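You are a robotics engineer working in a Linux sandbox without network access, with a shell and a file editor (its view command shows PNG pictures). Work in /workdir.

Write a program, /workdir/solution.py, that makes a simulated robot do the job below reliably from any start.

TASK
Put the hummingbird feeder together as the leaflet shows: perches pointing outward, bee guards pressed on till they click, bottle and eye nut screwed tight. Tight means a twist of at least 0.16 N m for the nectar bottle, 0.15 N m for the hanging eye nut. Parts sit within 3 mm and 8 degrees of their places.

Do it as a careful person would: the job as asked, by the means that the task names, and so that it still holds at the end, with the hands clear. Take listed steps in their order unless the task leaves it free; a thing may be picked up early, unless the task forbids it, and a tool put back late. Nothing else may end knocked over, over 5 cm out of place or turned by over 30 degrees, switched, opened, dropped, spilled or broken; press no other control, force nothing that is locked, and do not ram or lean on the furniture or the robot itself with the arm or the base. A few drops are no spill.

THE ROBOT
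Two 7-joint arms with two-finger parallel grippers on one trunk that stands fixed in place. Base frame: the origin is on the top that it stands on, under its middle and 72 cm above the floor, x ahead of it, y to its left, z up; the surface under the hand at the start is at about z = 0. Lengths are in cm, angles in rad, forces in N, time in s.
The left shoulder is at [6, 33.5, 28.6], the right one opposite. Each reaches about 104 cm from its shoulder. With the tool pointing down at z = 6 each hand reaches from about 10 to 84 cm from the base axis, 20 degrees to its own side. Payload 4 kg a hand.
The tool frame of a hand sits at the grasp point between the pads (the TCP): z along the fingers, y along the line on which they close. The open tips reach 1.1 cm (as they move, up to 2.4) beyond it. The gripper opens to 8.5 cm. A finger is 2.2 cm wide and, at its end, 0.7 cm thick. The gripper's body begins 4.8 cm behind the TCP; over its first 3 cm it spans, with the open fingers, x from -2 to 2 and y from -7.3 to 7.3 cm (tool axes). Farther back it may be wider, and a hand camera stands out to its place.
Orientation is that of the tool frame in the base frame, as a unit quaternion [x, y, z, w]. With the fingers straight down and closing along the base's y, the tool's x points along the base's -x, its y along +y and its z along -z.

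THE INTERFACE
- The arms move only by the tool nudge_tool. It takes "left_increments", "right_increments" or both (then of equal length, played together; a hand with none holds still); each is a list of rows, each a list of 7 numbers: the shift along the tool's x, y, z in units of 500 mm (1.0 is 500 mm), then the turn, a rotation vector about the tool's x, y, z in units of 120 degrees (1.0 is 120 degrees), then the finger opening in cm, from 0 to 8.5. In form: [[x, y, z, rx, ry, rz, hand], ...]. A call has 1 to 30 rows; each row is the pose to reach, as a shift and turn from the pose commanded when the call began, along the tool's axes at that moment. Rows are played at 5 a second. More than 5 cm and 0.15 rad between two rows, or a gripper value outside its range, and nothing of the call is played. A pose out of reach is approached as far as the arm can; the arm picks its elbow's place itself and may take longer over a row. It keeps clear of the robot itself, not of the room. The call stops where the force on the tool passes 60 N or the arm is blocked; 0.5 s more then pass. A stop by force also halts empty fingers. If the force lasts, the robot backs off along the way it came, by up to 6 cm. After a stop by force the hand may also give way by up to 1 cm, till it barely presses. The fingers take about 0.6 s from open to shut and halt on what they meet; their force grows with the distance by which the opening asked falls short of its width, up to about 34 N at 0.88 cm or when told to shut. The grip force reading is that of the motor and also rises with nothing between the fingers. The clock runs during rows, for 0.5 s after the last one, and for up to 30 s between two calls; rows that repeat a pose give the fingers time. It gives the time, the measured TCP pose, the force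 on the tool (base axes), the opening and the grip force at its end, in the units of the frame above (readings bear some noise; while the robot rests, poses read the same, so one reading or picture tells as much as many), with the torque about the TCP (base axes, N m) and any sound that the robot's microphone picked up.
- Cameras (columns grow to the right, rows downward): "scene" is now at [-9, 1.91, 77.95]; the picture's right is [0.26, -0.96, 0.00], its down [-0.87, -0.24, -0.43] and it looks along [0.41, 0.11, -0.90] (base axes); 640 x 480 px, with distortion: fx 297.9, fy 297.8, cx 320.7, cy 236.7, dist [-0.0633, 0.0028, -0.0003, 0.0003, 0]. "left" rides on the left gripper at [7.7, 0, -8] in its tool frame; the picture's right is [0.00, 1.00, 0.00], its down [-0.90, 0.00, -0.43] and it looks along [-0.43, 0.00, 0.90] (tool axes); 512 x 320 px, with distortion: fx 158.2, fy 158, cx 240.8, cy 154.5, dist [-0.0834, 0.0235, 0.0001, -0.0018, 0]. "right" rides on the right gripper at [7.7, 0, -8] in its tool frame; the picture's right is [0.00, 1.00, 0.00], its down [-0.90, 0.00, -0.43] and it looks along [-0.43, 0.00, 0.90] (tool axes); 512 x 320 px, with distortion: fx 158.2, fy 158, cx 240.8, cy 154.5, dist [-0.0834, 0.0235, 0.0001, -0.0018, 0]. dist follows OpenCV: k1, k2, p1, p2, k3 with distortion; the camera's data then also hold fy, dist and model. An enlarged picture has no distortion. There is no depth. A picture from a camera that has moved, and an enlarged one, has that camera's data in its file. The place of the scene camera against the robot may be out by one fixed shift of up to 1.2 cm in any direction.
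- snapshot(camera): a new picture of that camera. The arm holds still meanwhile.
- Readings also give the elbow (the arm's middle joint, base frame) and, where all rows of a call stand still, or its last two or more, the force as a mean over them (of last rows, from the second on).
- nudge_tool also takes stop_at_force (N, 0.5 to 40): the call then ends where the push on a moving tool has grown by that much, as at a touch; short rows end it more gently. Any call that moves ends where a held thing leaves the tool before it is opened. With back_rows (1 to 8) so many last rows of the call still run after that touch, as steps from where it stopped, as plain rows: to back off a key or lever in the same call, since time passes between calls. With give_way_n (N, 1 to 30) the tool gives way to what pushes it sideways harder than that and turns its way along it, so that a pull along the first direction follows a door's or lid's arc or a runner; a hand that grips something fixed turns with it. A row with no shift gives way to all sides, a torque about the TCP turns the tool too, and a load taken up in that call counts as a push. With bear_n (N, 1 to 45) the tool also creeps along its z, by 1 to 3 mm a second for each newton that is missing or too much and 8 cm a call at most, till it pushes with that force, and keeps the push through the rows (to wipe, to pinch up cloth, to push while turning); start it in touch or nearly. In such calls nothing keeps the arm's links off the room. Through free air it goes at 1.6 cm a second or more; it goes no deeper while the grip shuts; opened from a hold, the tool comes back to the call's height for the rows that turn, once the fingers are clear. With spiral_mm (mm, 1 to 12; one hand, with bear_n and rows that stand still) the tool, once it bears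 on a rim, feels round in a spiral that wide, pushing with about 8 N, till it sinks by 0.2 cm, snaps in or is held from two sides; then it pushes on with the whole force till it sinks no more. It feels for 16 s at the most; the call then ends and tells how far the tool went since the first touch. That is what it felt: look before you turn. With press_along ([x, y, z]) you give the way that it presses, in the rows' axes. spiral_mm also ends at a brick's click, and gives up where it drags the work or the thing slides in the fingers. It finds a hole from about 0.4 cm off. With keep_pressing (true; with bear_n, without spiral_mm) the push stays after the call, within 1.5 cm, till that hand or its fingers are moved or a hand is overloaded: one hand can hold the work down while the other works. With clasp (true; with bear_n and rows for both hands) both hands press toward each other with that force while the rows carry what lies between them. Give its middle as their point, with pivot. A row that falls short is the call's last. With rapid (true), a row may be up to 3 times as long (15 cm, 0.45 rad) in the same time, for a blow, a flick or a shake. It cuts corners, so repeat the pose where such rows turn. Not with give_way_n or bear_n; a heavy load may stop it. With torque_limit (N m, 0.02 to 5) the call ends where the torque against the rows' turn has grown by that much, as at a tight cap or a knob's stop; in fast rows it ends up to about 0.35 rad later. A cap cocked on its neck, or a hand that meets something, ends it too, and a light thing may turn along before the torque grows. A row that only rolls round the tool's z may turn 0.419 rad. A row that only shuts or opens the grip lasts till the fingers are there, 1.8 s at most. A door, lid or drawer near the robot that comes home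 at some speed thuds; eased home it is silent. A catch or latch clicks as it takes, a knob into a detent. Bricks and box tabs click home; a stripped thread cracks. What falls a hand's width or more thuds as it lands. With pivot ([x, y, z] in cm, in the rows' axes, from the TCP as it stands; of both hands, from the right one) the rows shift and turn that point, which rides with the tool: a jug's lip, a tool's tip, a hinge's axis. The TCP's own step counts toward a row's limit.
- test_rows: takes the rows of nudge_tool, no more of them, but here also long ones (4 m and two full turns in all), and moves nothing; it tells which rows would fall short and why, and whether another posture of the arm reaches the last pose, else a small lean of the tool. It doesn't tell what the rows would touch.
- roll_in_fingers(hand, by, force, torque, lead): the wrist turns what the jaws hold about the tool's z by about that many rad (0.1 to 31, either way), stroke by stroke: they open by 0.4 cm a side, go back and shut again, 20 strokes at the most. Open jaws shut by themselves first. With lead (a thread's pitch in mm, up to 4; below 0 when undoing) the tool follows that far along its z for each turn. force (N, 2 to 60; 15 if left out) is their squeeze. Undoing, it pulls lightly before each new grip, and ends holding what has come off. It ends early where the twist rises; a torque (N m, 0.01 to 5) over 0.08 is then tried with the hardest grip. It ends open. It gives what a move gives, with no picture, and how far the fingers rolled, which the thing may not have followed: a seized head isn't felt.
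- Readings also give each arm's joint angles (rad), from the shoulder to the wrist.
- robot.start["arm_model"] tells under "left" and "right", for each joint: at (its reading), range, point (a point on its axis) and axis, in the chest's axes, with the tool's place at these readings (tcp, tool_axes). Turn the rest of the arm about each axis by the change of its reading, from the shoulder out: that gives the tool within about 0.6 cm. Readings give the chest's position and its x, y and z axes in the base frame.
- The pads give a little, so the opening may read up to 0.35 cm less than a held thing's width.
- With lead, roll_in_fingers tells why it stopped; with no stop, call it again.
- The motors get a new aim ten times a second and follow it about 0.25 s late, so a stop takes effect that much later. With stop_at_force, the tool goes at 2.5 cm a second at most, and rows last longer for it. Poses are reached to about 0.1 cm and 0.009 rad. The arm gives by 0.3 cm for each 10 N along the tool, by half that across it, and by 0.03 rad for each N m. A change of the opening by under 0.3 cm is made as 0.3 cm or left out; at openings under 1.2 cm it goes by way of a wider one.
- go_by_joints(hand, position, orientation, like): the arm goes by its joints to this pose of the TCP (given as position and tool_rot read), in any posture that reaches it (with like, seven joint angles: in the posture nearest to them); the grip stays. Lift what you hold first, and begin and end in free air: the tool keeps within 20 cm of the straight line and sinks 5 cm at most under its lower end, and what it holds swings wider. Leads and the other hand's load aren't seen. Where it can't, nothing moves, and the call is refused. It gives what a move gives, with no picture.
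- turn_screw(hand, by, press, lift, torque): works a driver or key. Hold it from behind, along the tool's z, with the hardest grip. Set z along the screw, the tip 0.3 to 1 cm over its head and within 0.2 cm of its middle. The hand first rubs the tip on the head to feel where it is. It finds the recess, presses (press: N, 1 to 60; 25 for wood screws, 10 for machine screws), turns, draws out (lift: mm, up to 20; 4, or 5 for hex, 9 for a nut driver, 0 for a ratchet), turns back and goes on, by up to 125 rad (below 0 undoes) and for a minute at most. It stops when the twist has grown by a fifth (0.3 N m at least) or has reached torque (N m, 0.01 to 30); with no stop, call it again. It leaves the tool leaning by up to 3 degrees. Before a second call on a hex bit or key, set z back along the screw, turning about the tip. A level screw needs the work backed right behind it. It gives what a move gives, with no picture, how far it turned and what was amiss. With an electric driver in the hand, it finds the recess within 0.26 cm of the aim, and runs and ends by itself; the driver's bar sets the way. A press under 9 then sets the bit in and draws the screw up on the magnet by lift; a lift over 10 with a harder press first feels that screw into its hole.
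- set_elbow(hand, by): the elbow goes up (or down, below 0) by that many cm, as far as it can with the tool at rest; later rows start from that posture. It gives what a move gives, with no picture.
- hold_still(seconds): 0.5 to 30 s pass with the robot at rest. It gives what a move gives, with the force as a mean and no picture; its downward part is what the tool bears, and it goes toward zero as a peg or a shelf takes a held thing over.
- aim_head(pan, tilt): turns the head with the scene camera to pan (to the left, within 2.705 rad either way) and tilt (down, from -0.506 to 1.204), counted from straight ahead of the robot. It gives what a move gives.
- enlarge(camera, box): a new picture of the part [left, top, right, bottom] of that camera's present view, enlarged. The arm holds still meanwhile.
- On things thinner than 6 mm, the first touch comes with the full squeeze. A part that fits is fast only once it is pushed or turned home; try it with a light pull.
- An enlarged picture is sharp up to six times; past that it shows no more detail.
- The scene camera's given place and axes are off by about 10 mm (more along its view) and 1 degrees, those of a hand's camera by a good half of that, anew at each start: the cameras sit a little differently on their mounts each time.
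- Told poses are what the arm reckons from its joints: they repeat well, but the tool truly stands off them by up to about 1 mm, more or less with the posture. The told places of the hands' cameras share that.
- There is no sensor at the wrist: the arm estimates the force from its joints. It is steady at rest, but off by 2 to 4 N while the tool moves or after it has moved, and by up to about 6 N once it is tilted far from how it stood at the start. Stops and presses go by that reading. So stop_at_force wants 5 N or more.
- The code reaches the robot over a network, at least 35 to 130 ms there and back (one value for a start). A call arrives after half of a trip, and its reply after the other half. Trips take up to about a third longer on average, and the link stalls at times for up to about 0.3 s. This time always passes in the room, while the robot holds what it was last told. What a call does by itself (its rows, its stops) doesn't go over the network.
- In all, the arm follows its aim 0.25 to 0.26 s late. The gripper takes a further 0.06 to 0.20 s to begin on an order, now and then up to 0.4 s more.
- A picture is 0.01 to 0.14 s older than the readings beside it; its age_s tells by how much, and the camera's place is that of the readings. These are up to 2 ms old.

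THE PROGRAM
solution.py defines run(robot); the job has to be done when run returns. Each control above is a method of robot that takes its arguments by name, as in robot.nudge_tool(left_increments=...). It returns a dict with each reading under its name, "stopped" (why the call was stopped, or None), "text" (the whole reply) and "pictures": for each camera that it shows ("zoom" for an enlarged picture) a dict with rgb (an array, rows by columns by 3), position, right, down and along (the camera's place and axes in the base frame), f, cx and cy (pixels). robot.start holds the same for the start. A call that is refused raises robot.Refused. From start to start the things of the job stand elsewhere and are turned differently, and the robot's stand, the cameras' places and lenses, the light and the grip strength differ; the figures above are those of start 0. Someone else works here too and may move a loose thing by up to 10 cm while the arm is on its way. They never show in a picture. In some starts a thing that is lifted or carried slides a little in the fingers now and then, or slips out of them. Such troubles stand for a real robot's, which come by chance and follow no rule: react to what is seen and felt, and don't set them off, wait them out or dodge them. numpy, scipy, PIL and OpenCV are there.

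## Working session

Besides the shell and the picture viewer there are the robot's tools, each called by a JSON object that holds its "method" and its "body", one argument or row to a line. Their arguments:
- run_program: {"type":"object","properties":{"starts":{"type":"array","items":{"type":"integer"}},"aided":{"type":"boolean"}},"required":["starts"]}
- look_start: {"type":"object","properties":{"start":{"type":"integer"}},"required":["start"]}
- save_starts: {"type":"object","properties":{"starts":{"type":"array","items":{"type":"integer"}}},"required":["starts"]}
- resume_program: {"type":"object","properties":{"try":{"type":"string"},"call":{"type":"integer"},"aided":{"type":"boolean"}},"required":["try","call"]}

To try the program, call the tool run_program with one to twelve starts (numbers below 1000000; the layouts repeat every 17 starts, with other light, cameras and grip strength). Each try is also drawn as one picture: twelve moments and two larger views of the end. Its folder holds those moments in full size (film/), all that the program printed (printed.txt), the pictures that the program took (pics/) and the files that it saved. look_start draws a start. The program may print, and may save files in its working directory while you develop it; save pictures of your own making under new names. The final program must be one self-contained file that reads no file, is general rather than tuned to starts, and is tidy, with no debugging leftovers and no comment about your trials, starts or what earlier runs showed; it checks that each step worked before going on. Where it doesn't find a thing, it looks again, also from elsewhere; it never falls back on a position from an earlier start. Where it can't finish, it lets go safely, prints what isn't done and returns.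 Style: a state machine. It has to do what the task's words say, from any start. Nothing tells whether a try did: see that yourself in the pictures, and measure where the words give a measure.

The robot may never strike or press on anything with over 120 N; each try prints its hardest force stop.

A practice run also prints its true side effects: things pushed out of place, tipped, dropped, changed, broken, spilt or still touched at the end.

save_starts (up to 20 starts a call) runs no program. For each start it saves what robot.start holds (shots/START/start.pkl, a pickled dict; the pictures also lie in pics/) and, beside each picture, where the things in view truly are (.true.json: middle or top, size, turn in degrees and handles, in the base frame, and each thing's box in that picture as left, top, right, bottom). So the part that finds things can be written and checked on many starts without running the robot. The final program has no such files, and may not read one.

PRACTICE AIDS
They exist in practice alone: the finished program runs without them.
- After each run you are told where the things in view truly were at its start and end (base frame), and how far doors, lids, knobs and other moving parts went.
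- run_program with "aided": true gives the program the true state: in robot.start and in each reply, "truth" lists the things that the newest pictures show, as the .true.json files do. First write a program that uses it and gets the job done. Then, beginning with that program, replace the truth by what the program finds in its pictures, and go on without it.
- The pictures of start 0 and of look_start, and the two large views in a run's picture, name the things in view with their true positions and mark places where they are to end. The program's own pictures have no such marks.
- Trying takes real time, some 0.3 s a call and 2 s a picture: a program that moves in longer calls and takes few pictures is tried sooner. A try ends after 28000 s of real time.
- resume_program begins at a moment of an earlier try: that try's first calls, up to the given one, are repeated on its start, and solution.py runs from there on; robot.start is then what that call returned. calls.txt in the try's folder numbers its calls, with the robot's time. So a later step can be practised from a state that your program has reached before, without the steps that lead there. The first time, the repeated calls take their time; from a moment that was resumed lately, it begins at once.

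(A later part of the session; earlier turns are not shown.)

{"method": "run_program", "body": {
  "starts": [96,97,101,103,105,20013,170007,333038,555552,107,115,116]
}}

```text
start 96: the program ran to its end; ended at 2146 s after 1073 calls; force stops 0; side effects: none; picture: runs/019_start96/film.png
truly, at the start (base frame, cm): feeder basin middle [40.7, -7.2, 2.0], turned -88.0 degrees; basin cover middle [51.7, 13.0, 0.7], turned -93.0 degrees; feeder flower middle [26.7, 18.2, 0.5], turned -77.0 degrees; feeder flower middle [24.9, -10.8, 0.5], turned 4.0 degrees; feeder perch middle [93.7, 4.0, 0.7], turned 178.0 degrees; feeder flower middle [6.9, 8.9, 0.5], turned -159.0 degrees; feeder perch middle [78.3, 20.0, 1.8], turned 100.0 degrees; feeder flower middle [43.5, 30.6, 0.5], turned 131.0 degrees; feeder perch middle [81.4, 4.3, 0.7], turned 145.0 degrees; feeder flower middle [10.5, 22.8, 0.5], turned 152.0 degrees; feeder perch middle [67.5, -2.0, 0.7], turned 98.0 degrees; ant moat middle [10.0, -6.6, 1.1], turned 144.0 degrees; bee guard middle [58.8, -4.2, 0.8], turned 69.0 degrees; bee guard middle [28.6, 2.8, 0.8], turned 122.0 degrees; bee guard middle [38.0, 10.1, 0.8], turned -118.0 degrees; bee guard middle [35.4, 4.9, 0.8], turned 137.0 degrees
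truly, at the end (base frame, cm): feeder basin middle [41.9, -8.7, 2.0], turned -109.0 degrees; basin cover middle [42.1, -8.1, 2.7], turned -109.0 degrees; feeder flower middle [37.4, -8.2, 2.9], turned -89.0 degrees; feeder perch middle [49.9, -14.0, 1.8], turned -37.0 degrees; feeder flower middle [40.7, -12.6, 2.9], turned -19.0 degrees; feeder perch middle [50.1, -2.6, 1.8], turned 35.0 degrees; feeder flower middle [45.9, -5.5, 2.9], turned -163.0 degrees; feeder perch middle [38.9, -17.3, 1.8], turned -109.0 degrees; feeder flower middle [45.7, -10.8, 2.9], turned 127.0 degrees; feeder perch middle [32.4, -7.9, 1.8], turned 179.0 degrees; feeder flower middle [40.7, -3.5, 2.9], turned 121.0 degrees; feeder perch middle [39.3, 1.2, 1.8], turned 107.0 degrees; ant moat middle [42.1, -8.1, 16.3], turned 135.0 degrees; bee guard middle [37.4, -8.0, 4.2], turned 43.0 degrees; bee guard middle [45.9, -11.0, 4.2], turned 98.0 degrees; bee guard middle [46.0, -5.4, 4.2], turned -145.0 degrees
Trouble: the right arm finds no way to its goal
The bottle is tight: it holds 0.42 N m.
The eye nut is tight: it holds 0.35 N m.

start 97: the program ran to its end; ended at 2000 s after 1036 calls; force stops 0; side effects: none; picture: runs/019_start97/film.png
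truly, at the start (base frame, cm): feeder basin middle [51.4, 6.5, 2.0], turned -180.0 degrees; basin cover middle [88.1, -2.7, 0.7], turned -90.0 degrees; feeder flower middle [35.1, 0.3, 0.5], turned 12.0 degrees; feeder perch middle [74.1, 7.1, 0.7], turned 104.0 degrees; feeder flower middle [23.0, -7.8, 0.5], turned -162.0 degrees; feeder perch middle [70.2, -5.3, 0.7], turned 23.0 degrees; feeder flower middle [34.0, -11.7, 0.5], turned -141.0 degrees; feeder perch middle [58.2, 22.3, 0.7], turned 32.0 degrees; feeder flower middle [36.4, 8.0, 0.5], turned -127.0 degrees; feeder perch middle [92.3, -4.3, 1.1], turned -113.0 degrees; feeder flower middle [15.8, 7.0, 0.5], turned 65.0 degrees; feeder perch middle [66.6, 2.4, 0.7], turned 142.0 degrees; ant moat middle [45.8, 25.0, 1.1], turned 114.0 degrees; bee guard middle [53.7, -10.7, 0.8], turned -117.0 degrees; bee guard middle [33.7, 15.8, 0.8], turned 19.0 degrees; bee guard middle [13.1, -16.5, 0.8], turned 158.0 degrees
truly, at the end (base frame, cm): feeder basin middle [52.4, 6.5, 2.0], turned 161.0 degrees; basin cover middle [52.9, 6.3, 2.7], turned -128.0 degrees; feeder flower middle [48.6, 8.0, 2.9], turned 34.0 degrees; feeder perch middle [43.8, 9.5, 1.8], turned 161.0 degrees; feeder flower middle [52.9, 11.0, 2.9], turned 179.0 degrees; feeder perch middle [58.5, -1.7, 1.8], turned -56.0 degrees; feeder flower middle [49.9, 2.6, 2.9], turned -180.0 degrees; feeder perch middle [62.3, 9.1, 1.8], turned 17.0 degrees; feeder flower middle [55.4, 2.5, 2.9], turned 177.0 degrees; feeder perch middle [47.0, -1.4, 1.8], turned -128.0 degrees; feeder flower middle [57.6, 7.8, 2.9], turned 34.0 degrees; feeder perch middle [53.2, 16.0, 1.8], turned 89.0 degrees; ant moat middle [52.9, 6.4, 16.3], turned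 120.0 degrees; bee guard middle [53.1, 11.0, 4.2], turned -137.0 degrees; bee guard middle [50.1, 2.6, 4.2], turned 8.0 degrees; bee guard middle [55.6, 2.5, 4.2], turned 169.0 degrees
Trouble: the grip on the perch is not as planned
Trouble: no camera gets a view of [112. -41.   0.]
Trouble: no camera gets a view of [112. -41.   0.]
Trouble: the grip on the flower is not as planned
Trouble: the bottle has moved in the fingers
The bottle is tight: it holds 0.47 N m.
The eye nut is tight: it holds 0.35 N m.

start 101: the program ran to its end; ended at 1824 s after 999 calls; force stops 0; side effects: none; picture: runs/019_start101/film.png
truly, at the start (base frame, cm): feeder basin middle [63.9, -2.5, 2.0], turned -79.0 degrees; basin cover middle [83.9, -1.7, 0.7], turned -5.0 degrees; feeder flower middle [35.1, -14.9, 0.5], turned -81.0 degrees; feeder perch middle [71.2, 21.9, 0.7], turned 179.0 degrees; feeder flower middle [31.8, -20.9, 0.5], turned -116.0 degrees; feeder perch middle [60.7, 17.2, 0.7], turned -95.0 degrees; feeder flower middle [35.9, -3.8, 0.5], turned -92.0 degrees; feeder perch middle [90.3, -2.2, 0.7], turned -2.0 degrees; feeder flower middle [18.0, 11.7, 0.5], turned -74.0 degrees; feeder perch middle [54.5, 23.0, 0.7], turned 89.0 degrees; feeder flower middle [34.2, 22.5, 0.5], turned -31.0 degrees; feeder perch middle [86.7, 5.5, 1.3], turned 169.0 degrees; ant moat middle [38.9, 9.3, 1.1], turned 12.0 degrees; bee guard middle [5.8, 11.3, 0.8], turned -26.0 degrees; bee guard middle [17.6, 29.8, 0.8], turned -109.0 degrees; bee guard middle [42.5, 3.3, 0.8], turned 15.0 degrees
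truly, at the end (base frame, cm): feeder basin middle [64.7, -2.2, 2.0], turned -97.0 degrees; basin cover middle [64.8, -1.5, 2.7], turned -25.0 degrees; feeder flower middle [69.1, -3.7, 2.9], turned -80.0 degrees; feeder perch middle [60.1, 7.0, 1.8], turned 119.0 degrees; feeder flower middle [67.8, 1.8, 2.9], turned -154.0 degrees; feeder perch middle [55.2, -3.4, 1.8], turned -169.0 degrees; feeder flower middle [62.5, 2.4, 2.9], turned -79.0 degrees; feeder perch middle [63.6, -11.2, 1.8], turned -97.0 degrees; feeder flower middle [64.2, -6.4, 2.9], turned -79.0 degrees; feeder perch middle [73.6, -5.7, 1.8], turned -25.0 degrees; feeder flower middle [60.3, -2.4, 2.9], turned -6.0 degrees; feeder perch middle [71.4, 5.6, 1.8], turned 47.0 degrees; ant moat middle [64.8, -1.5, 16.3], turned 20.0 degrees; bee guard middle [62.5, 2.6, 4.2], turned -61.0 degrees; bee guard middle [68.0, 1.9, 4.2], turned 136.0 degrees; bee guard middle [64.2, -6.2, 4.2], turned -8.0 degrees
Trouble: the fingers did not get to the bee guard
The bottle is tight: it holds 0.50 N m.
Trouble: no hand can stand over the feeder
Trouble: no hand can stand over the feeder
Trouble: no hand can stand over the feeder
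Trouble: no hand can stand over the feeder
Trouble: no hand can stand over the feeder
Trouble: no hand can stand over the feeder
Trouble: no hand can stand over the feeder
Trouble: no hand can stand over the feeder
Trouble: no hand can stand over the feeder
Trouble: no hand can stand over the feeder
Trouble: no hand can stand over the feeder
Trouble: no hand can stand over the feeder
Trouble: no hand can stand over the feeder
Trouble: no hand can stand over the feeder
Trouble: no hand can stand over the feeder
Trouble: no hand can stand over the feeder
Trouble: no hand can stand over the feeder
Trouble: no hand can stand over the feeder
Trouble: no hand can stand over the feeder
Trouble: no hand can stand over the feeder
Trouble: no hand can stand over the feeder
Trouble: no hand can stand over the feeder
Trouble: no hand can stand over the feeder
Trouble: no hand can stand over the feeder
Trouble: no hand can stand over the feeder
Trouble: no hand can stand over the feeder
Trouble: no hand can stand over the feeder
Trouble: no hand can stand over the feeder
Trouble: no hand can stand over the feeder
Not done: eye nut

start 103: the program ran to its end; ended at 1958 s after 1012 calls; force stops 0; side effects: none; picture: runs/019_start103/film.png
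truly, at the start (base frame, cm): feeder basin middle [29.0, 16.6, 2.0], turned -89.0 degrees; basin cover middle [38.5, 36.4, 0.7], turned 161.0 degrees; feeder flower middle [20.8, -36.3, 0.5], turned -106.0 degrees; feeder perch middle [32.9, 50.7, 0.7], turned 99.0 degrees; feeder flower middle [10.9, -13.3, 0.5], turned -49.0 degrees; feeder perch middle [14.2, 32.2, 0.7], turned 147.0 degrees; feeder flower middle [58.3, 0.6, 0.5], turned 148.0 degrees; feeder perch middle [47.9, 27.0, 0.7], turned 21.0 degrees; feeder flower middle [43.4, -26.2, 0.5], turned -180.0 degrees; feeder perch middle [36.9, 28.7, 0.9], turned -69.0 degrees; feeder flower middle [17.1, -21.7, 0.5], turned -30.0 degrees; feeder perch middle [29.3, 37.4, 0.7], turned 77.0 degrees; ant moat middle [45.1, 5.5, 1.1], turned 88.0 degrees; bee guard middle [8.3, 3.7, 0.8], turned 172.0 degrees; bee guard middle [34.4, -4.0, 0.8], turned 62.0 degrees; bee guard middle [28.7, -20.3, 0.8], turned -73.0 degrees
truly, at the end (base frame, cm): feeder basin middle [29.9, 18.3, 2.0], turned -111.0 degrees; basin cover middle [30.2, 18.9, 2.7], turned 105.0 degrees; feeder flower middle [33.9, 15.9, 2.9], turned -21.0 degrees; feeder perch middle [20.4, 19.4, 1.8], turned 177.0 degrees; feeder perch middle [27.5, 28.3, 1.8], turned 105.0 degrees; feeder flower middle [25.4, 18.9, 2.9], turned -92.0 degrees; feeder perch middle [37.6, 12.8, 1.8], turned -39.0 degrees; feeder flower middle [28.7, 23.5, 2.9], turned 124.0 degrees; feeder perch middle [26.6, 9.8, 1.8], turned -111.0 degrees; feeder flower middle [28.6, 14.4, 2.9], turned -21.0 degrees; feeder perch middle [38.2, 24.2, 1.8], turned 33.0 degrees; ant moat middle [30.0, 18.9, 16.3], turned 77.0 degrees; bee guard middle [28.8, 23.4, 4.2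], turned 152.0 degrees; bee guard middle [25.4, 19.1, 4.2], turned 42.0 degrees; bee guard middle [34.0, 21.5, 4.2], turned -102.0 degrees; bee guard middle [33.7, 16.0, 4.2], turned -39.0 degrees
The bottle is tight: it holds 0.45 N m.
The eye nut is tight: it holds 0.37 N m.

start 105: the program ran to its end; ended at 1841 s after 987 calls; force stops 0; side effects: none; picture: runs/019_start105/film.png
truly, at the start (base frame, cm): feeder basin middle [53.3, 3.3, 2.0], turned 175.0 degrees; basin cover middle [78.6, 1.6, 0.7], turned 88.0 degrees; feeder flower middle [35.7, 9.7, 0.5], turned -117.0 degrees; feeder perch middle [80.7, 26.3, 0.7], turned 111.0 degrees; feeder flower middle [15.8, 10.6, 0.5], turned 60.0 degrees; feeder perch middle [77.2, 17.0, 1.3], turned -34.0 degrees; feeder flower middle [1.7, 25.8, 0.5], turned -179.0 degrees; feeder perch middle [102.4, 20.8, 0.7], turned 38.0 degrees; feeder flower middle [33.0, 22.3, 0.5], turned 29.0 degrees; feeder perch middle [74.0, 6.3, 0.8], turned -40.0 degrees; feeder flower middle [39.0, 1.8, 0.5], turned 95.0 degrees; feeder perch middle [89.0, 25.2, 1.8], turned 23.0 degrees; ant moat middle [14.3, 23.0, 1.1], turned 8.0 degrees; bee guard middle [67.0, 1.9, 0.8], turned -145.0 degrees; bee guard middle [35.6, -5.6, 0.8], turned -140.0 degrees; bee guard middle [51.6, -16.4, 0.8], turned -119.0 degrees
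truly, at the end (base frame, cm): feeder basin middle [54.2, 3.4, 2.0], turned 131.0 degrees; basin cover middle [54.5, 2.9, 2.7], turned 59.0 degrees; feeder flower middle [50.1, 1.0, 2.9], turned -140.0 degrees; feeder perch middle [59.6, 11.2, 1.8], turned 59.0 degrees; feeder flower middle [55.1, -1.7, 2.9], turned 8.0 degrees; feeder perch middle [55.3, -6.8, 1.8], turned -85.0 degrees; feeder flower middle [59.0, 2.0, 2.9], turned 150.0 degrees; feeder perch middle [64.0, 0.7, 1.8], turned -13.0 degrees; feeder flower middle [51.6, 6.5, 2.9], turned 5.0 degrees; feeder perch middle [45.6, -0.8, 1.8], turned -157.0 degrees; feeder flower middle [57.0, 7.1, 2.9], turned 78.0 degrees; feeder perch middle [48.2, 10.3, 1.8], turned 131.0 degrees; ant moat middle [54.5, 2.9, 16.3], turned -40.0 degrees; bee guard middle [59.2, 1.8, 4.2], turned 174.0 degrees; bee guard middle [51.5, 6.5, 4.2], turned 175.0 degrees; bee guard middle [57.0, 6.9, 4.2], turned -166.0 degrees
The bottle is tight: it holds 0.54 N m.
The eye nut is tight: it holds 0.49 N m.

start 20013: the program ran to its end; ended at 2097 s after 845 calls; force stops 0; side effects: none; picture: runs/019_start20013/film.png
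truly, at the start (base frame, cm): feeder basin middle [53.3, -5.6, 2.0], turned 11.0 degrees; basin cover middle [85.9, -6.9, 0.7], turned 85.0 degrees; feeder flower middle [40.8, 17.4, 0.5], turned 4.0 degrees; feeder perch middle [80.9, 16.8, 1.1], turned 15.0 degrees; feeder flower middle [46.8, 10.5, 0.5], turned -44.0 degrees; feeder perch middle [83.7, -1.0, 0.8], turned -112.0 degrees; feeder flower middle [24.7, 29.6, 0.5], turned 171.0 degrees; feeder perch middle [48.9, 21.0, 0.7], turned 65.0 degrees; feeder flower middle [33.9, 6.7, 0.5], turned 3.0 degrees; feeder perch middle [83.3, 20.9, 0.7], turned -19.0 degrees; feeder flower middle [17.0, 22.5, 0.5], turned -117.0 degrees; feeder perch middle [99.2, 7.5, 0.7], turned 11.0 degrees; ant moat middle [26.0, 19.5, 1.1], turned 17.0 degrees; bee guard middle [16.5, -9.0, 0.8], turned -145.0 degrees; bee guard middle [3.7, 13.6, 0.8], turned -48.0 degrees; bee guard middle [54.1, 11.8, 0.8], turned 98.0 degrees
truly, at the end (base frame, cm): feeder basin middle [53.7, -5.7, 2.0], turned 12.0 degrees; basin cover middle [53.1, -6.0, 2.7], turned 84.0 degrees; feeder flower middle [50.1, -9.3, 2.9], turned 29.0 degrees; feeder perch middle [80.9, 16.8, 1.1], turned 15.0 degrees; feeder flower middle [55.6, -10.0, 2.9], turned -43.0 degrees; feeder perch middle [34.9, 12.0, 0.7], turned -90.0 degrees; feeder flower middle [48.7, -3.9, 2.9], turned 174.0 degrees; feeder perch middle [48.9, 21.0, 0.7], turned 65.0 degrees; feeder flower middle [53.7, -1.3, 2.9], turned -41.0 degrees; feeder perch middle [83.3, 20.9, 0.7], turned -19.0 degrees; feeder flower middle [57.7, -5.0, 2.9], turned -114.0 degrees; feeder perch middle [99.2, 7.5, 0.7], turned 11.0 degrees; ant moat middle [26.0, 19.5, 1.1], turned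 17.0 degrees; bee guard middle [53.6, -1.2, 4.2], turned -140.0 degrees; bee guard middle [50.0, -9.3, 4.2], turned -42.0 degrees; bee guard middle [54.1, 11.8, 0.8], turned 98.0 degrees
Not done: bee guard, perch, perch, perch, perch, perch, bottle, ant moat, eye nut

start 170007: the program ran to its end; ended at 1826 s after 955 calls; force stops 0; side effects: none; picture: runs/019_start170007/film.png
truly, at the start (base frame, cm): feeder basin middle [34.9, 21.5, 2.0], turned 143.0 degrees; basin cover middle [59.1, 30.3, 0.7], turned 78.0 degrees; feeder flower middle [28.6, 37.4, 0.5], turned -81.0 degrees; feeder perch middle [52.8, 60.0, 0.7], turned -157.0 degrees; feeder flower middle [14.1, 7.1, 0.5], turned -19.0 degrees; feeder perch middle [35.2, 48.2, 0.7], turned 125.0 degrees; feeder flower middle [34.3, -3.1, 0.5], turned -173.0 degrees; feeder perch middle [59.7, 45.7, 0.7], turned -93.0 degrees; feeder flower middle [24.5, 29.5, 0.5], turned -54.0 degrees; feeder perch middle [66.7, 30.0, 0.9], turned -36.0 degrees; feeder flower middle [-15.2, 2.0, 0.5], turned -111.0 degrees; feeder perch middle [57.4, 30.8, 1.5], turned 47.0 degrees; ant moat middle [0.1, 22.2, 1.1], turned 179.0 degrees; bee guard middle [10.5, 22.0, 0.8], turned -137.0 degrees; bee guard middle [46.4, 15.2, 0.8], turned 166.0 degrees; bee guard middle [2.8, 10.8, 0.8], turned 28.0 degrees
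truly, at the end (base frame, cm): feeder basin middle [35.9, 22.7, 2.0], turned 98.0 degrees; basin cover middle [36.1, 22.1, 2.7], turned 27.0 degrees; feeder flower middle [35.1, 26.7, 2.9], turned -171.0 degrees; feeder perch middle [34.6, 31.7, 1.8], turned 98.0 degrees; feeder flower middle [39.3, 18.6, 2.9], turned -99.0 degrees; feeder perch middle [44.8, 26.4, 1.8], turned 26.0 degrees; feeder flower middle [31.4, 23.0, 2.9], turned 117.0 degrees; feeder perch middle [31.5, 13.4, 1.8], turned -118.0 degrees; feeder flower middle [40.1, 24.1, 2.9], turned -172.0 degrees; feeder perch middle [42.8, 15.1, 1.8], turned -46.0 degrees; feeder flower middle [33.9, 17.7, 2.9], turned -102.0 degrees; feeder perch middle [26.4, 23.7, 1.8], turned 170.0 degrees; ant moat middle [36.0, 22.1, 16.3], turned 164.0 degrees; bee guard middle [39.3, 18.7, 4.2], turned -180.0 degrees; bee guard middle [31.4, 22.9, 4.2], turned 126.0 degrees; bee guard middle [33.9, 17.9, 4.2], turned -27.0 degrees
The bottle is tight: it holds 0.35 N m.
The eye nut is tight: it holds 0.49 N m.

start 333038: the program ran to its end; ended at 1627 s after 910 calls; force stops 0; side effects: none; picture: runs/019_start333038/film.png
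truly, at the start (base frame, cm): feeder basin middle [51.4, 6.5, 2.0], turned 180.0 degrees; basin cover middle [92.9, -1.4, 0.7], turned 5.0 degrees; feeder flower middle [37.1, 7.4, 0.5], turned 39.0 degrees; feeder perch middle [66.3, 4.9, 0.7], turned 150.0 degrees; feeder flower middle [51.6, 24.0, 0.5], turned 61.0 degrees; feeder perch middle [66.1, 25.4, 0.7], turned -51.0 degrees; feeder flower middle [45.5, 28.2, 0.5], turned -93.0 degrees; feeder perch middle [61.3, -7.0, 0.7], turned 59.0 degrees; feeder flower middle [32.0, -16.6, 0.5], turned -118.0 degrees; feeder perch middle [77.3, -1.2, 0.7], turned -122.0 degrees; feeder flower middle [13.1, 12.5, 0.5], turned 156.0 degrees; feeder perch middle [102.2, 14.3, 0.7], turned 76.0 degrees; ant moat middle [28.3, 1.2, 1.1], turned -45.0 degrees; bee guard middle [64.9, 15.6, 0.8], turned 104.0 degrees; bee guard middle [30.5, -6.1, 0.8], turned 23.0 degrees; bee guard middle [34.7, -3.0, 0.8], turned -55.0 degrees
truly, at the end (base frame, cm): feeder basin middle [53.1, 6.9, 2.0], turned 171.0 degrees; basin cover middle [53.7, 6.8, 2.7], turned -45.0 degrees; feeder flower middle [51.6, 2.7, 2.9], turned 45.0 degrees; feeder perch middle [44.1, 8.3, 1.8], turned 171.0 degrees; feeder flower middle [53.1, 11.5, 2.9], turned 44.0 degrees; feeder perch middle [60.6, -0.1, 1.8], turned -45.0 degrees; feeder flower middle [57.0, 3.3, 2.9], turned -100.0 degrees; feeder perch middle [62.4, 11.1, 1.8], turned 27.0 degrees; feeder flower middle [49.0, 7.3, 2.9], turned -98.0 degrees; feeder perch middle [49.3, -1.9, 1.8], turned -117.0 degrees; feeder flower middle [57.7, 8.9, 2.9], turned -170.0 degrees; feeder perch middle [52.2, 16.4, 1.8], turned 99.0 degrees; ant moat middle [53.7, 6.7, 16.3], turned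 -62.0 degrees; bee guard middle [53.0, 11.4, 4.2], turned 99.0 degrees; bee guard middle [51.6, 2.6, 4.2], turned 18.0 degrees; bee guard middle [57.9, 8.9, 4.2], turned -62.0 degrees
The bottle is tight: it holds 0.43 N m.
Trouble: the ant moat has moved in the fingers
The eye nut is tight: it holds 0.43 N m.

start 555552: the program ran to its end; ended at 1703 s after 935 calls; force stops 0; side effects: none; picture: runs/019_start555552/film.png
truly, at the start (base frame, cm): feeder basin middle [51.6, 4.7, 2.0], turned -10.0 degrees; basin cover middle [71.6, -3.1, 0.7], turned 101.0 degrees; feeder flower middle [15.5, 11.9, 0.5], turned -56.0 degrees; feeder perch middle [77.0, 16.4, 0.7], turned -153.0 degrees; feeder flower middle [5.6, 18.1, 0.5], turned 106.0 degrees; feeder perch middle [44.7, 23.9, 0.7], turned 149.0 degrees; feeder flower middle [20.7, -18.6, 0.5], turned -47.0 degrees; feeder perch middle [86.9, 1.4, 0.7], turned 126.0 degrees; feeder flower middle [32.7, 4.0, 0.5], turned -83.0 degrees; feeder perch middle [87.9, 23.5, 1.9], turned -168.0 degrees; feeder flower middle [37.3, 12.2, 0.5], turned 73.0 degrees; feeder perch middle [103.8, 14.8, 0.7], turned 50.0 degrees; ant moat middle [38.4, 23.8, 1.1], turned -109.0 degrees; bee guard middle [28.1, -1.9, 0.8], turned -95.0 degrees; bee guard middle [49.1, -11.4, 0.8], turned -99.0 degrees; bee guard middle [28.0, 12.3, 0.8], turned 74.0 degrees
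truly, at the end (base frame, cm): feeder basin middle [52.8, 4.2, 2.0], turned -16.0 degrees; basin cover middle [52.1, 4.4, 2.7], turned 128.0 degrees; feeder flower middle [52.5, -0.3, 2.9], turned 2.0 degrees; feeder perch middle [52.4, -5.3, 1.8], turned -88.0 degrees; feeder flower middle [47.6, 2.9, 2.9], turned 146.0 degrees; feeder perch middle [43.0, 1.2, 1.8], turned -160.0 degrees; feeder flower middle [54.9, 8.2, 2.9], turned -69.0 degrees; feeder perch middle [46.2, 12.1, 1.8], turned 128.0 degrees; feeder flower middle [49.4, 8.0, 2.9], turned -71.0 degrees; feeder perch middle [61.5, 1.7, 1.8], turned -16.0 degrees; feeder flower middle [56.7, 3.3, 2.9], turned 73.0 degrees; feeder perch middle [57.6, 12.4, 1.8], turned 56.0 degrees; ant moat middle [52.2, 4.4, 16.3], turned -127.0 degrees; bee guard middle [49.3, 8.1, 4.2], turned -97.0 degrees; bee guard middle [56.7, 3.1, 4.2], turned -107.0 degrees; bee guard middle [47.7, 2.8, 4.2], turned 64.0 degrees
The bottle is tight: it holds 0.33 N m.
The eye nut is tight: it holds 0.42 N m.

start 107: the program ran to its end; ended at 2023 s after 1025 calls; force stops 0; side effects: none; picture: runs/019_start107/film.png
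truly, at the start (base frame, cm): feeder basin middle [29.8, -26.9, 2.0], turned -100.0 degrees; basin cover middle [41.6, 5.3, 0.7], turned -96.0 degrees; feeder perch middle [10.3, -7.4, 0.7], turned 178.0 degrees; feeder flower middle [44.3, -19.1, 0.5], turned -35.0 degrees; feeder perch middle [32.9, -7.5, 0.7], turned 159.0 degrees; feeder flower middle [16.0, -20.7, 0.5], turned 6.0 degrees; feeder perch middle [29.8, -1.4, 0.7], turned -53.0 degrees; feeder flower middle [20.3, -66.3, 0.5], turned 39.0 degrees; feeder perch middle [12.0, -12.1, 0.7], turned 117.0 degrees; feeder flower middle [22.2, -54.0, 0.5], turned -44.0 degrees; feeder perch middle [11.5, 12.9, 0.7], turned -143.0 degrees; ant moat middle [37.4, -69.3, 1.1], turned -91.0 degrees; bee guard middle [27.7, -42.2, 0.8], turned -112.0 degrees; bee guard middle [36.5, -40.1, 0.8], turned -114.0 degrees; bee guard middle [22.3, -44.0, 0.8], turned -144.0 degrees; bee guard middle [24.1, -48.1, 0.8], turned -111.0 degrees
truly, at the end (base frame, cm): feeder basin middle [30.1, -27.5, 2.0], turned -141.0 degrees; basin cover middle [30.6, -27.0, 2.7], turned -68.0 degrees; feeder flower middle [31.7, -22.6, 2.9], turned -122.0 degrees; feeder perch middle [23.1, -33.3, 1.8], turned -140.0 degrees; feeder flower middle [35.4, -26.8, 2.9], turned -48.0 degrees; feeder perch middle [22.4, -21.8, 1.8], turned 148.0 degrees; feeder flower middle [32.5, -31.6, 2.9], turned -50.0 degrees; feeder perch middle [40.3, -26.5, 1.8], turned 4.0 degrees; feeder flower middle [27.0, -29.9, 2.9], turned 96.0 degrees; feeder perch middle [33.0, -17.7, 1.8], turned 76.0 degrees; feeder flower middle [26.5, -24.7, 2.9], turned -121.0 degrees; feeder perch middle [34.2, -36.1, 1.8], turned -68.0 degrees; ant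 moat middle [30.6, -27.1, 16.3], turned -129.0 degrees; bee guard middle [31.8, -22.5, 4.2], turned -149.0 degrees; bee guard middle [32.3, -31.4, 4.2], turned -158.0 degrees; bee guard middle [27.0, -30.1, 4.2], turned 175.0 degrees
Trouble: the fingers did not get to the bee guard
Trouble: the bottle has moved in the fingers
The bottle is tight: it holds 0.50 N m.
The eye nut is tight: it holds 0.49 N m.

start 115: the program ran to its end; ended at 1860 s after 991 calls; force stops 0; side effects: none; picture: runs/019_start115/film.png
truly, at the start (base frame, cm): feeder basin middle [49.3, -6.4, 2.0], turned -1.0 degrees; basin cover middle [28.8, 3.9, 0.7], turned 28.0 degrees; feeder flower middle [75.7, -29.2, 0.5], turned -23.0 degrees; feeder perch middle [40.3, -22.9, 0.7], turned -130.0 degrees; feeder flower middle [62.2, -30.8, 0.5], turned 3.0 degrees; feeder perch middle [5.5, -20.6, 0.7], turned -9.0 degrees; feeder flower middle [77.2, -14.9, 0.5], turned 89.0 degrees; feeder perch middle [30.5, -4.5, 0.8], turned 178.0 degrees; feeder flower middle [91.2, -23.7, 0.5], turned -153.0 degrees; feeder perch middle [28.6, -19.0, 0.7], turned 146.0 degrees; feeder flower middle [61.2, -21.3, 0.5], turned -176.0 degrees; feeder perch middle [21.3, 9.6, 0.7], turned 166.0 degrees; ant moat middle [67.8, 1.0, 1.1], turned 61.0 degrees; bee guard middle [42.0, 14.9, 0.8], turned 170.0 degrees; bee guard middle [38.2, -12.1, 0.8], turned -159.0 degrees; bee guard middle [48.2, 6.9, 0.8], turned 147.0 degrees
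truly, at the end (base frame, cm): feeder basin middle [50.7, -5.6, 2.0], turned -24.0 degrees; basin cover middle [50.2, -5.3, 2.7], turned -24.0 degrees; feeder flower middle [54.6, -7.3, 2.9], turned -5.0 degrees; feeder perch middle [49.1, -15.0, 1.8], turned -96.0 degrees; feeder flower middle [49.8, -10.1, 2.9], turned -7.0 degrees; feeder perch middle [59.0, -9.3, 1.8], turned -24.0 degrees; feeder flower middle [47.7, -1.2, 2.9], turned 139.0 degrees; feeder perch middle [40.6, -7.3, 1.8], turned -168.0 degrees; feeder flower middle [45.5, -6.5, 2.9], turned -78.0 degrees; feeder perch middle [45.3, 3.1, 1.8], turned 120.0 degrees; feeder flower middle [53.2, -1.7, 2.9], turned 139.0 degrees; feeder perch middle [56.7, 1.9, 1.8], turned 48.0 degrees; ant moat middle [50.1, -5.3, 16.3], turned 37.0 degrees; bee guard middle [54.4, -7.2, 4.2], turned 156.0 degrees; bee guard middle [49.7, -10.0, 4.2], turned 173.0 degrees; bee guard middle [53.3, -1.8, 4.2], turned 138.0 degrees
Trouble: the grip on the flower is not as planned
Trouble: the grip on the flower is not as planned
The bottle is tight: it holds 0.43 N m.
The eye nut is tight: it holds 0.43 N m.

start 116: the program ran to its end; ended at 1699 s after 927 calls; force stops 0; side effects: none; picture: runs/019_start116/film.png
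truly, at the start (base frame, cm): feeder basin middle [29.5, -12.8, 2.0], turned -91.0 degrees; basin cover middle [38.0, 12.6, 0.7], turned -95.0 degrees; feeder flower middle [30.9, -25.4, 0.5], turned -4.0 degrees; feeder perch middle [46.3, 4.6, 1.3], turned 31.0 degrees; feeder flower middle [12.9, -8.0, 0.5], turned 7.0 degrees; feeder perch middle [41.5, 15.7, 1.1], turned -11.0 degrees; feeder perch middle [18.9, 36.3, 0.7], turned -164.0 degrees; feeder flower middle [27.0, -54.1, 0.5], turned -116.0 degrees; feeder perch middle [35.1, 32.6, 0.7], turned 0.0 degrees; feeder flower middle [22.3, -44.3, 0.5], turned 128.0 degrees; feeder perch middle [16.6, 7.9, 0.7], turned -8.0 degrees; ant moat middle [36.5, -33.2, 1.1], turned -36.0 degrees; bee guard middle [31.9, 0.2, 0.8], turned -72.0 degrees; bee guard middle [49.9, -32.1, 0.8], turned -22.0 degrees; bee guard middle [47.4, -49.3, 0.8], turned -149.0 degrees; bee guard middle [41.6, -63.3, 0.8], turned 139.0 degrees
truly, at the end (base frame, cm): feeder basin middle [30.4, -12.6, 2.0], turned -102.0 degrees; basin cover middle [30.5, -12.0, 2.7], turned -102.0 degrees; feeder flower middle [26.1, -12.5, 2.9], turned -11.0 degrees; feeder perch middle [26.6, -3.1, 1.8], turned 114.0 degrees; feeder flower middle [34.2, -8.8, 2.9], turned -12.0 degrees; feeder perch middle [37.8, -5.5, 1.8], turned 42.0 degrees; feeder flower middle [34.5, -14.2, 2.9], turned 132.0 degrees; feeder perch middle [20.9, -13.0, 1.8], turned -174.0 degrees; feeder flower middle [28.6, -7.9, 2.9], turned -85.0 degrees; feeder perch middle [28.6, -21.5, 1.8], turned -102.0 degrees; feeder flower middle [29.4, -16.4, 2.9], turned 130.0 degrees; feeder perch middle [39.0, -16.8, 1.8], turned -30.0 degrees; ant moat middle [30.6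, -12.0, 16.3], turned -36.0 degrees; bee guard middle [25.9, -12.5, 4.2], turned -84.0 degrees; bee guard middle [34.6, -14.3, 4.2], turned -30.0 degrees; bee guard middle [28.6, -7.7, 4.2], turned -157.0 degrees
The bottle is tight: it holds 0.28 N m.
The eye nut is tight: it holds 0.42 N m.
```

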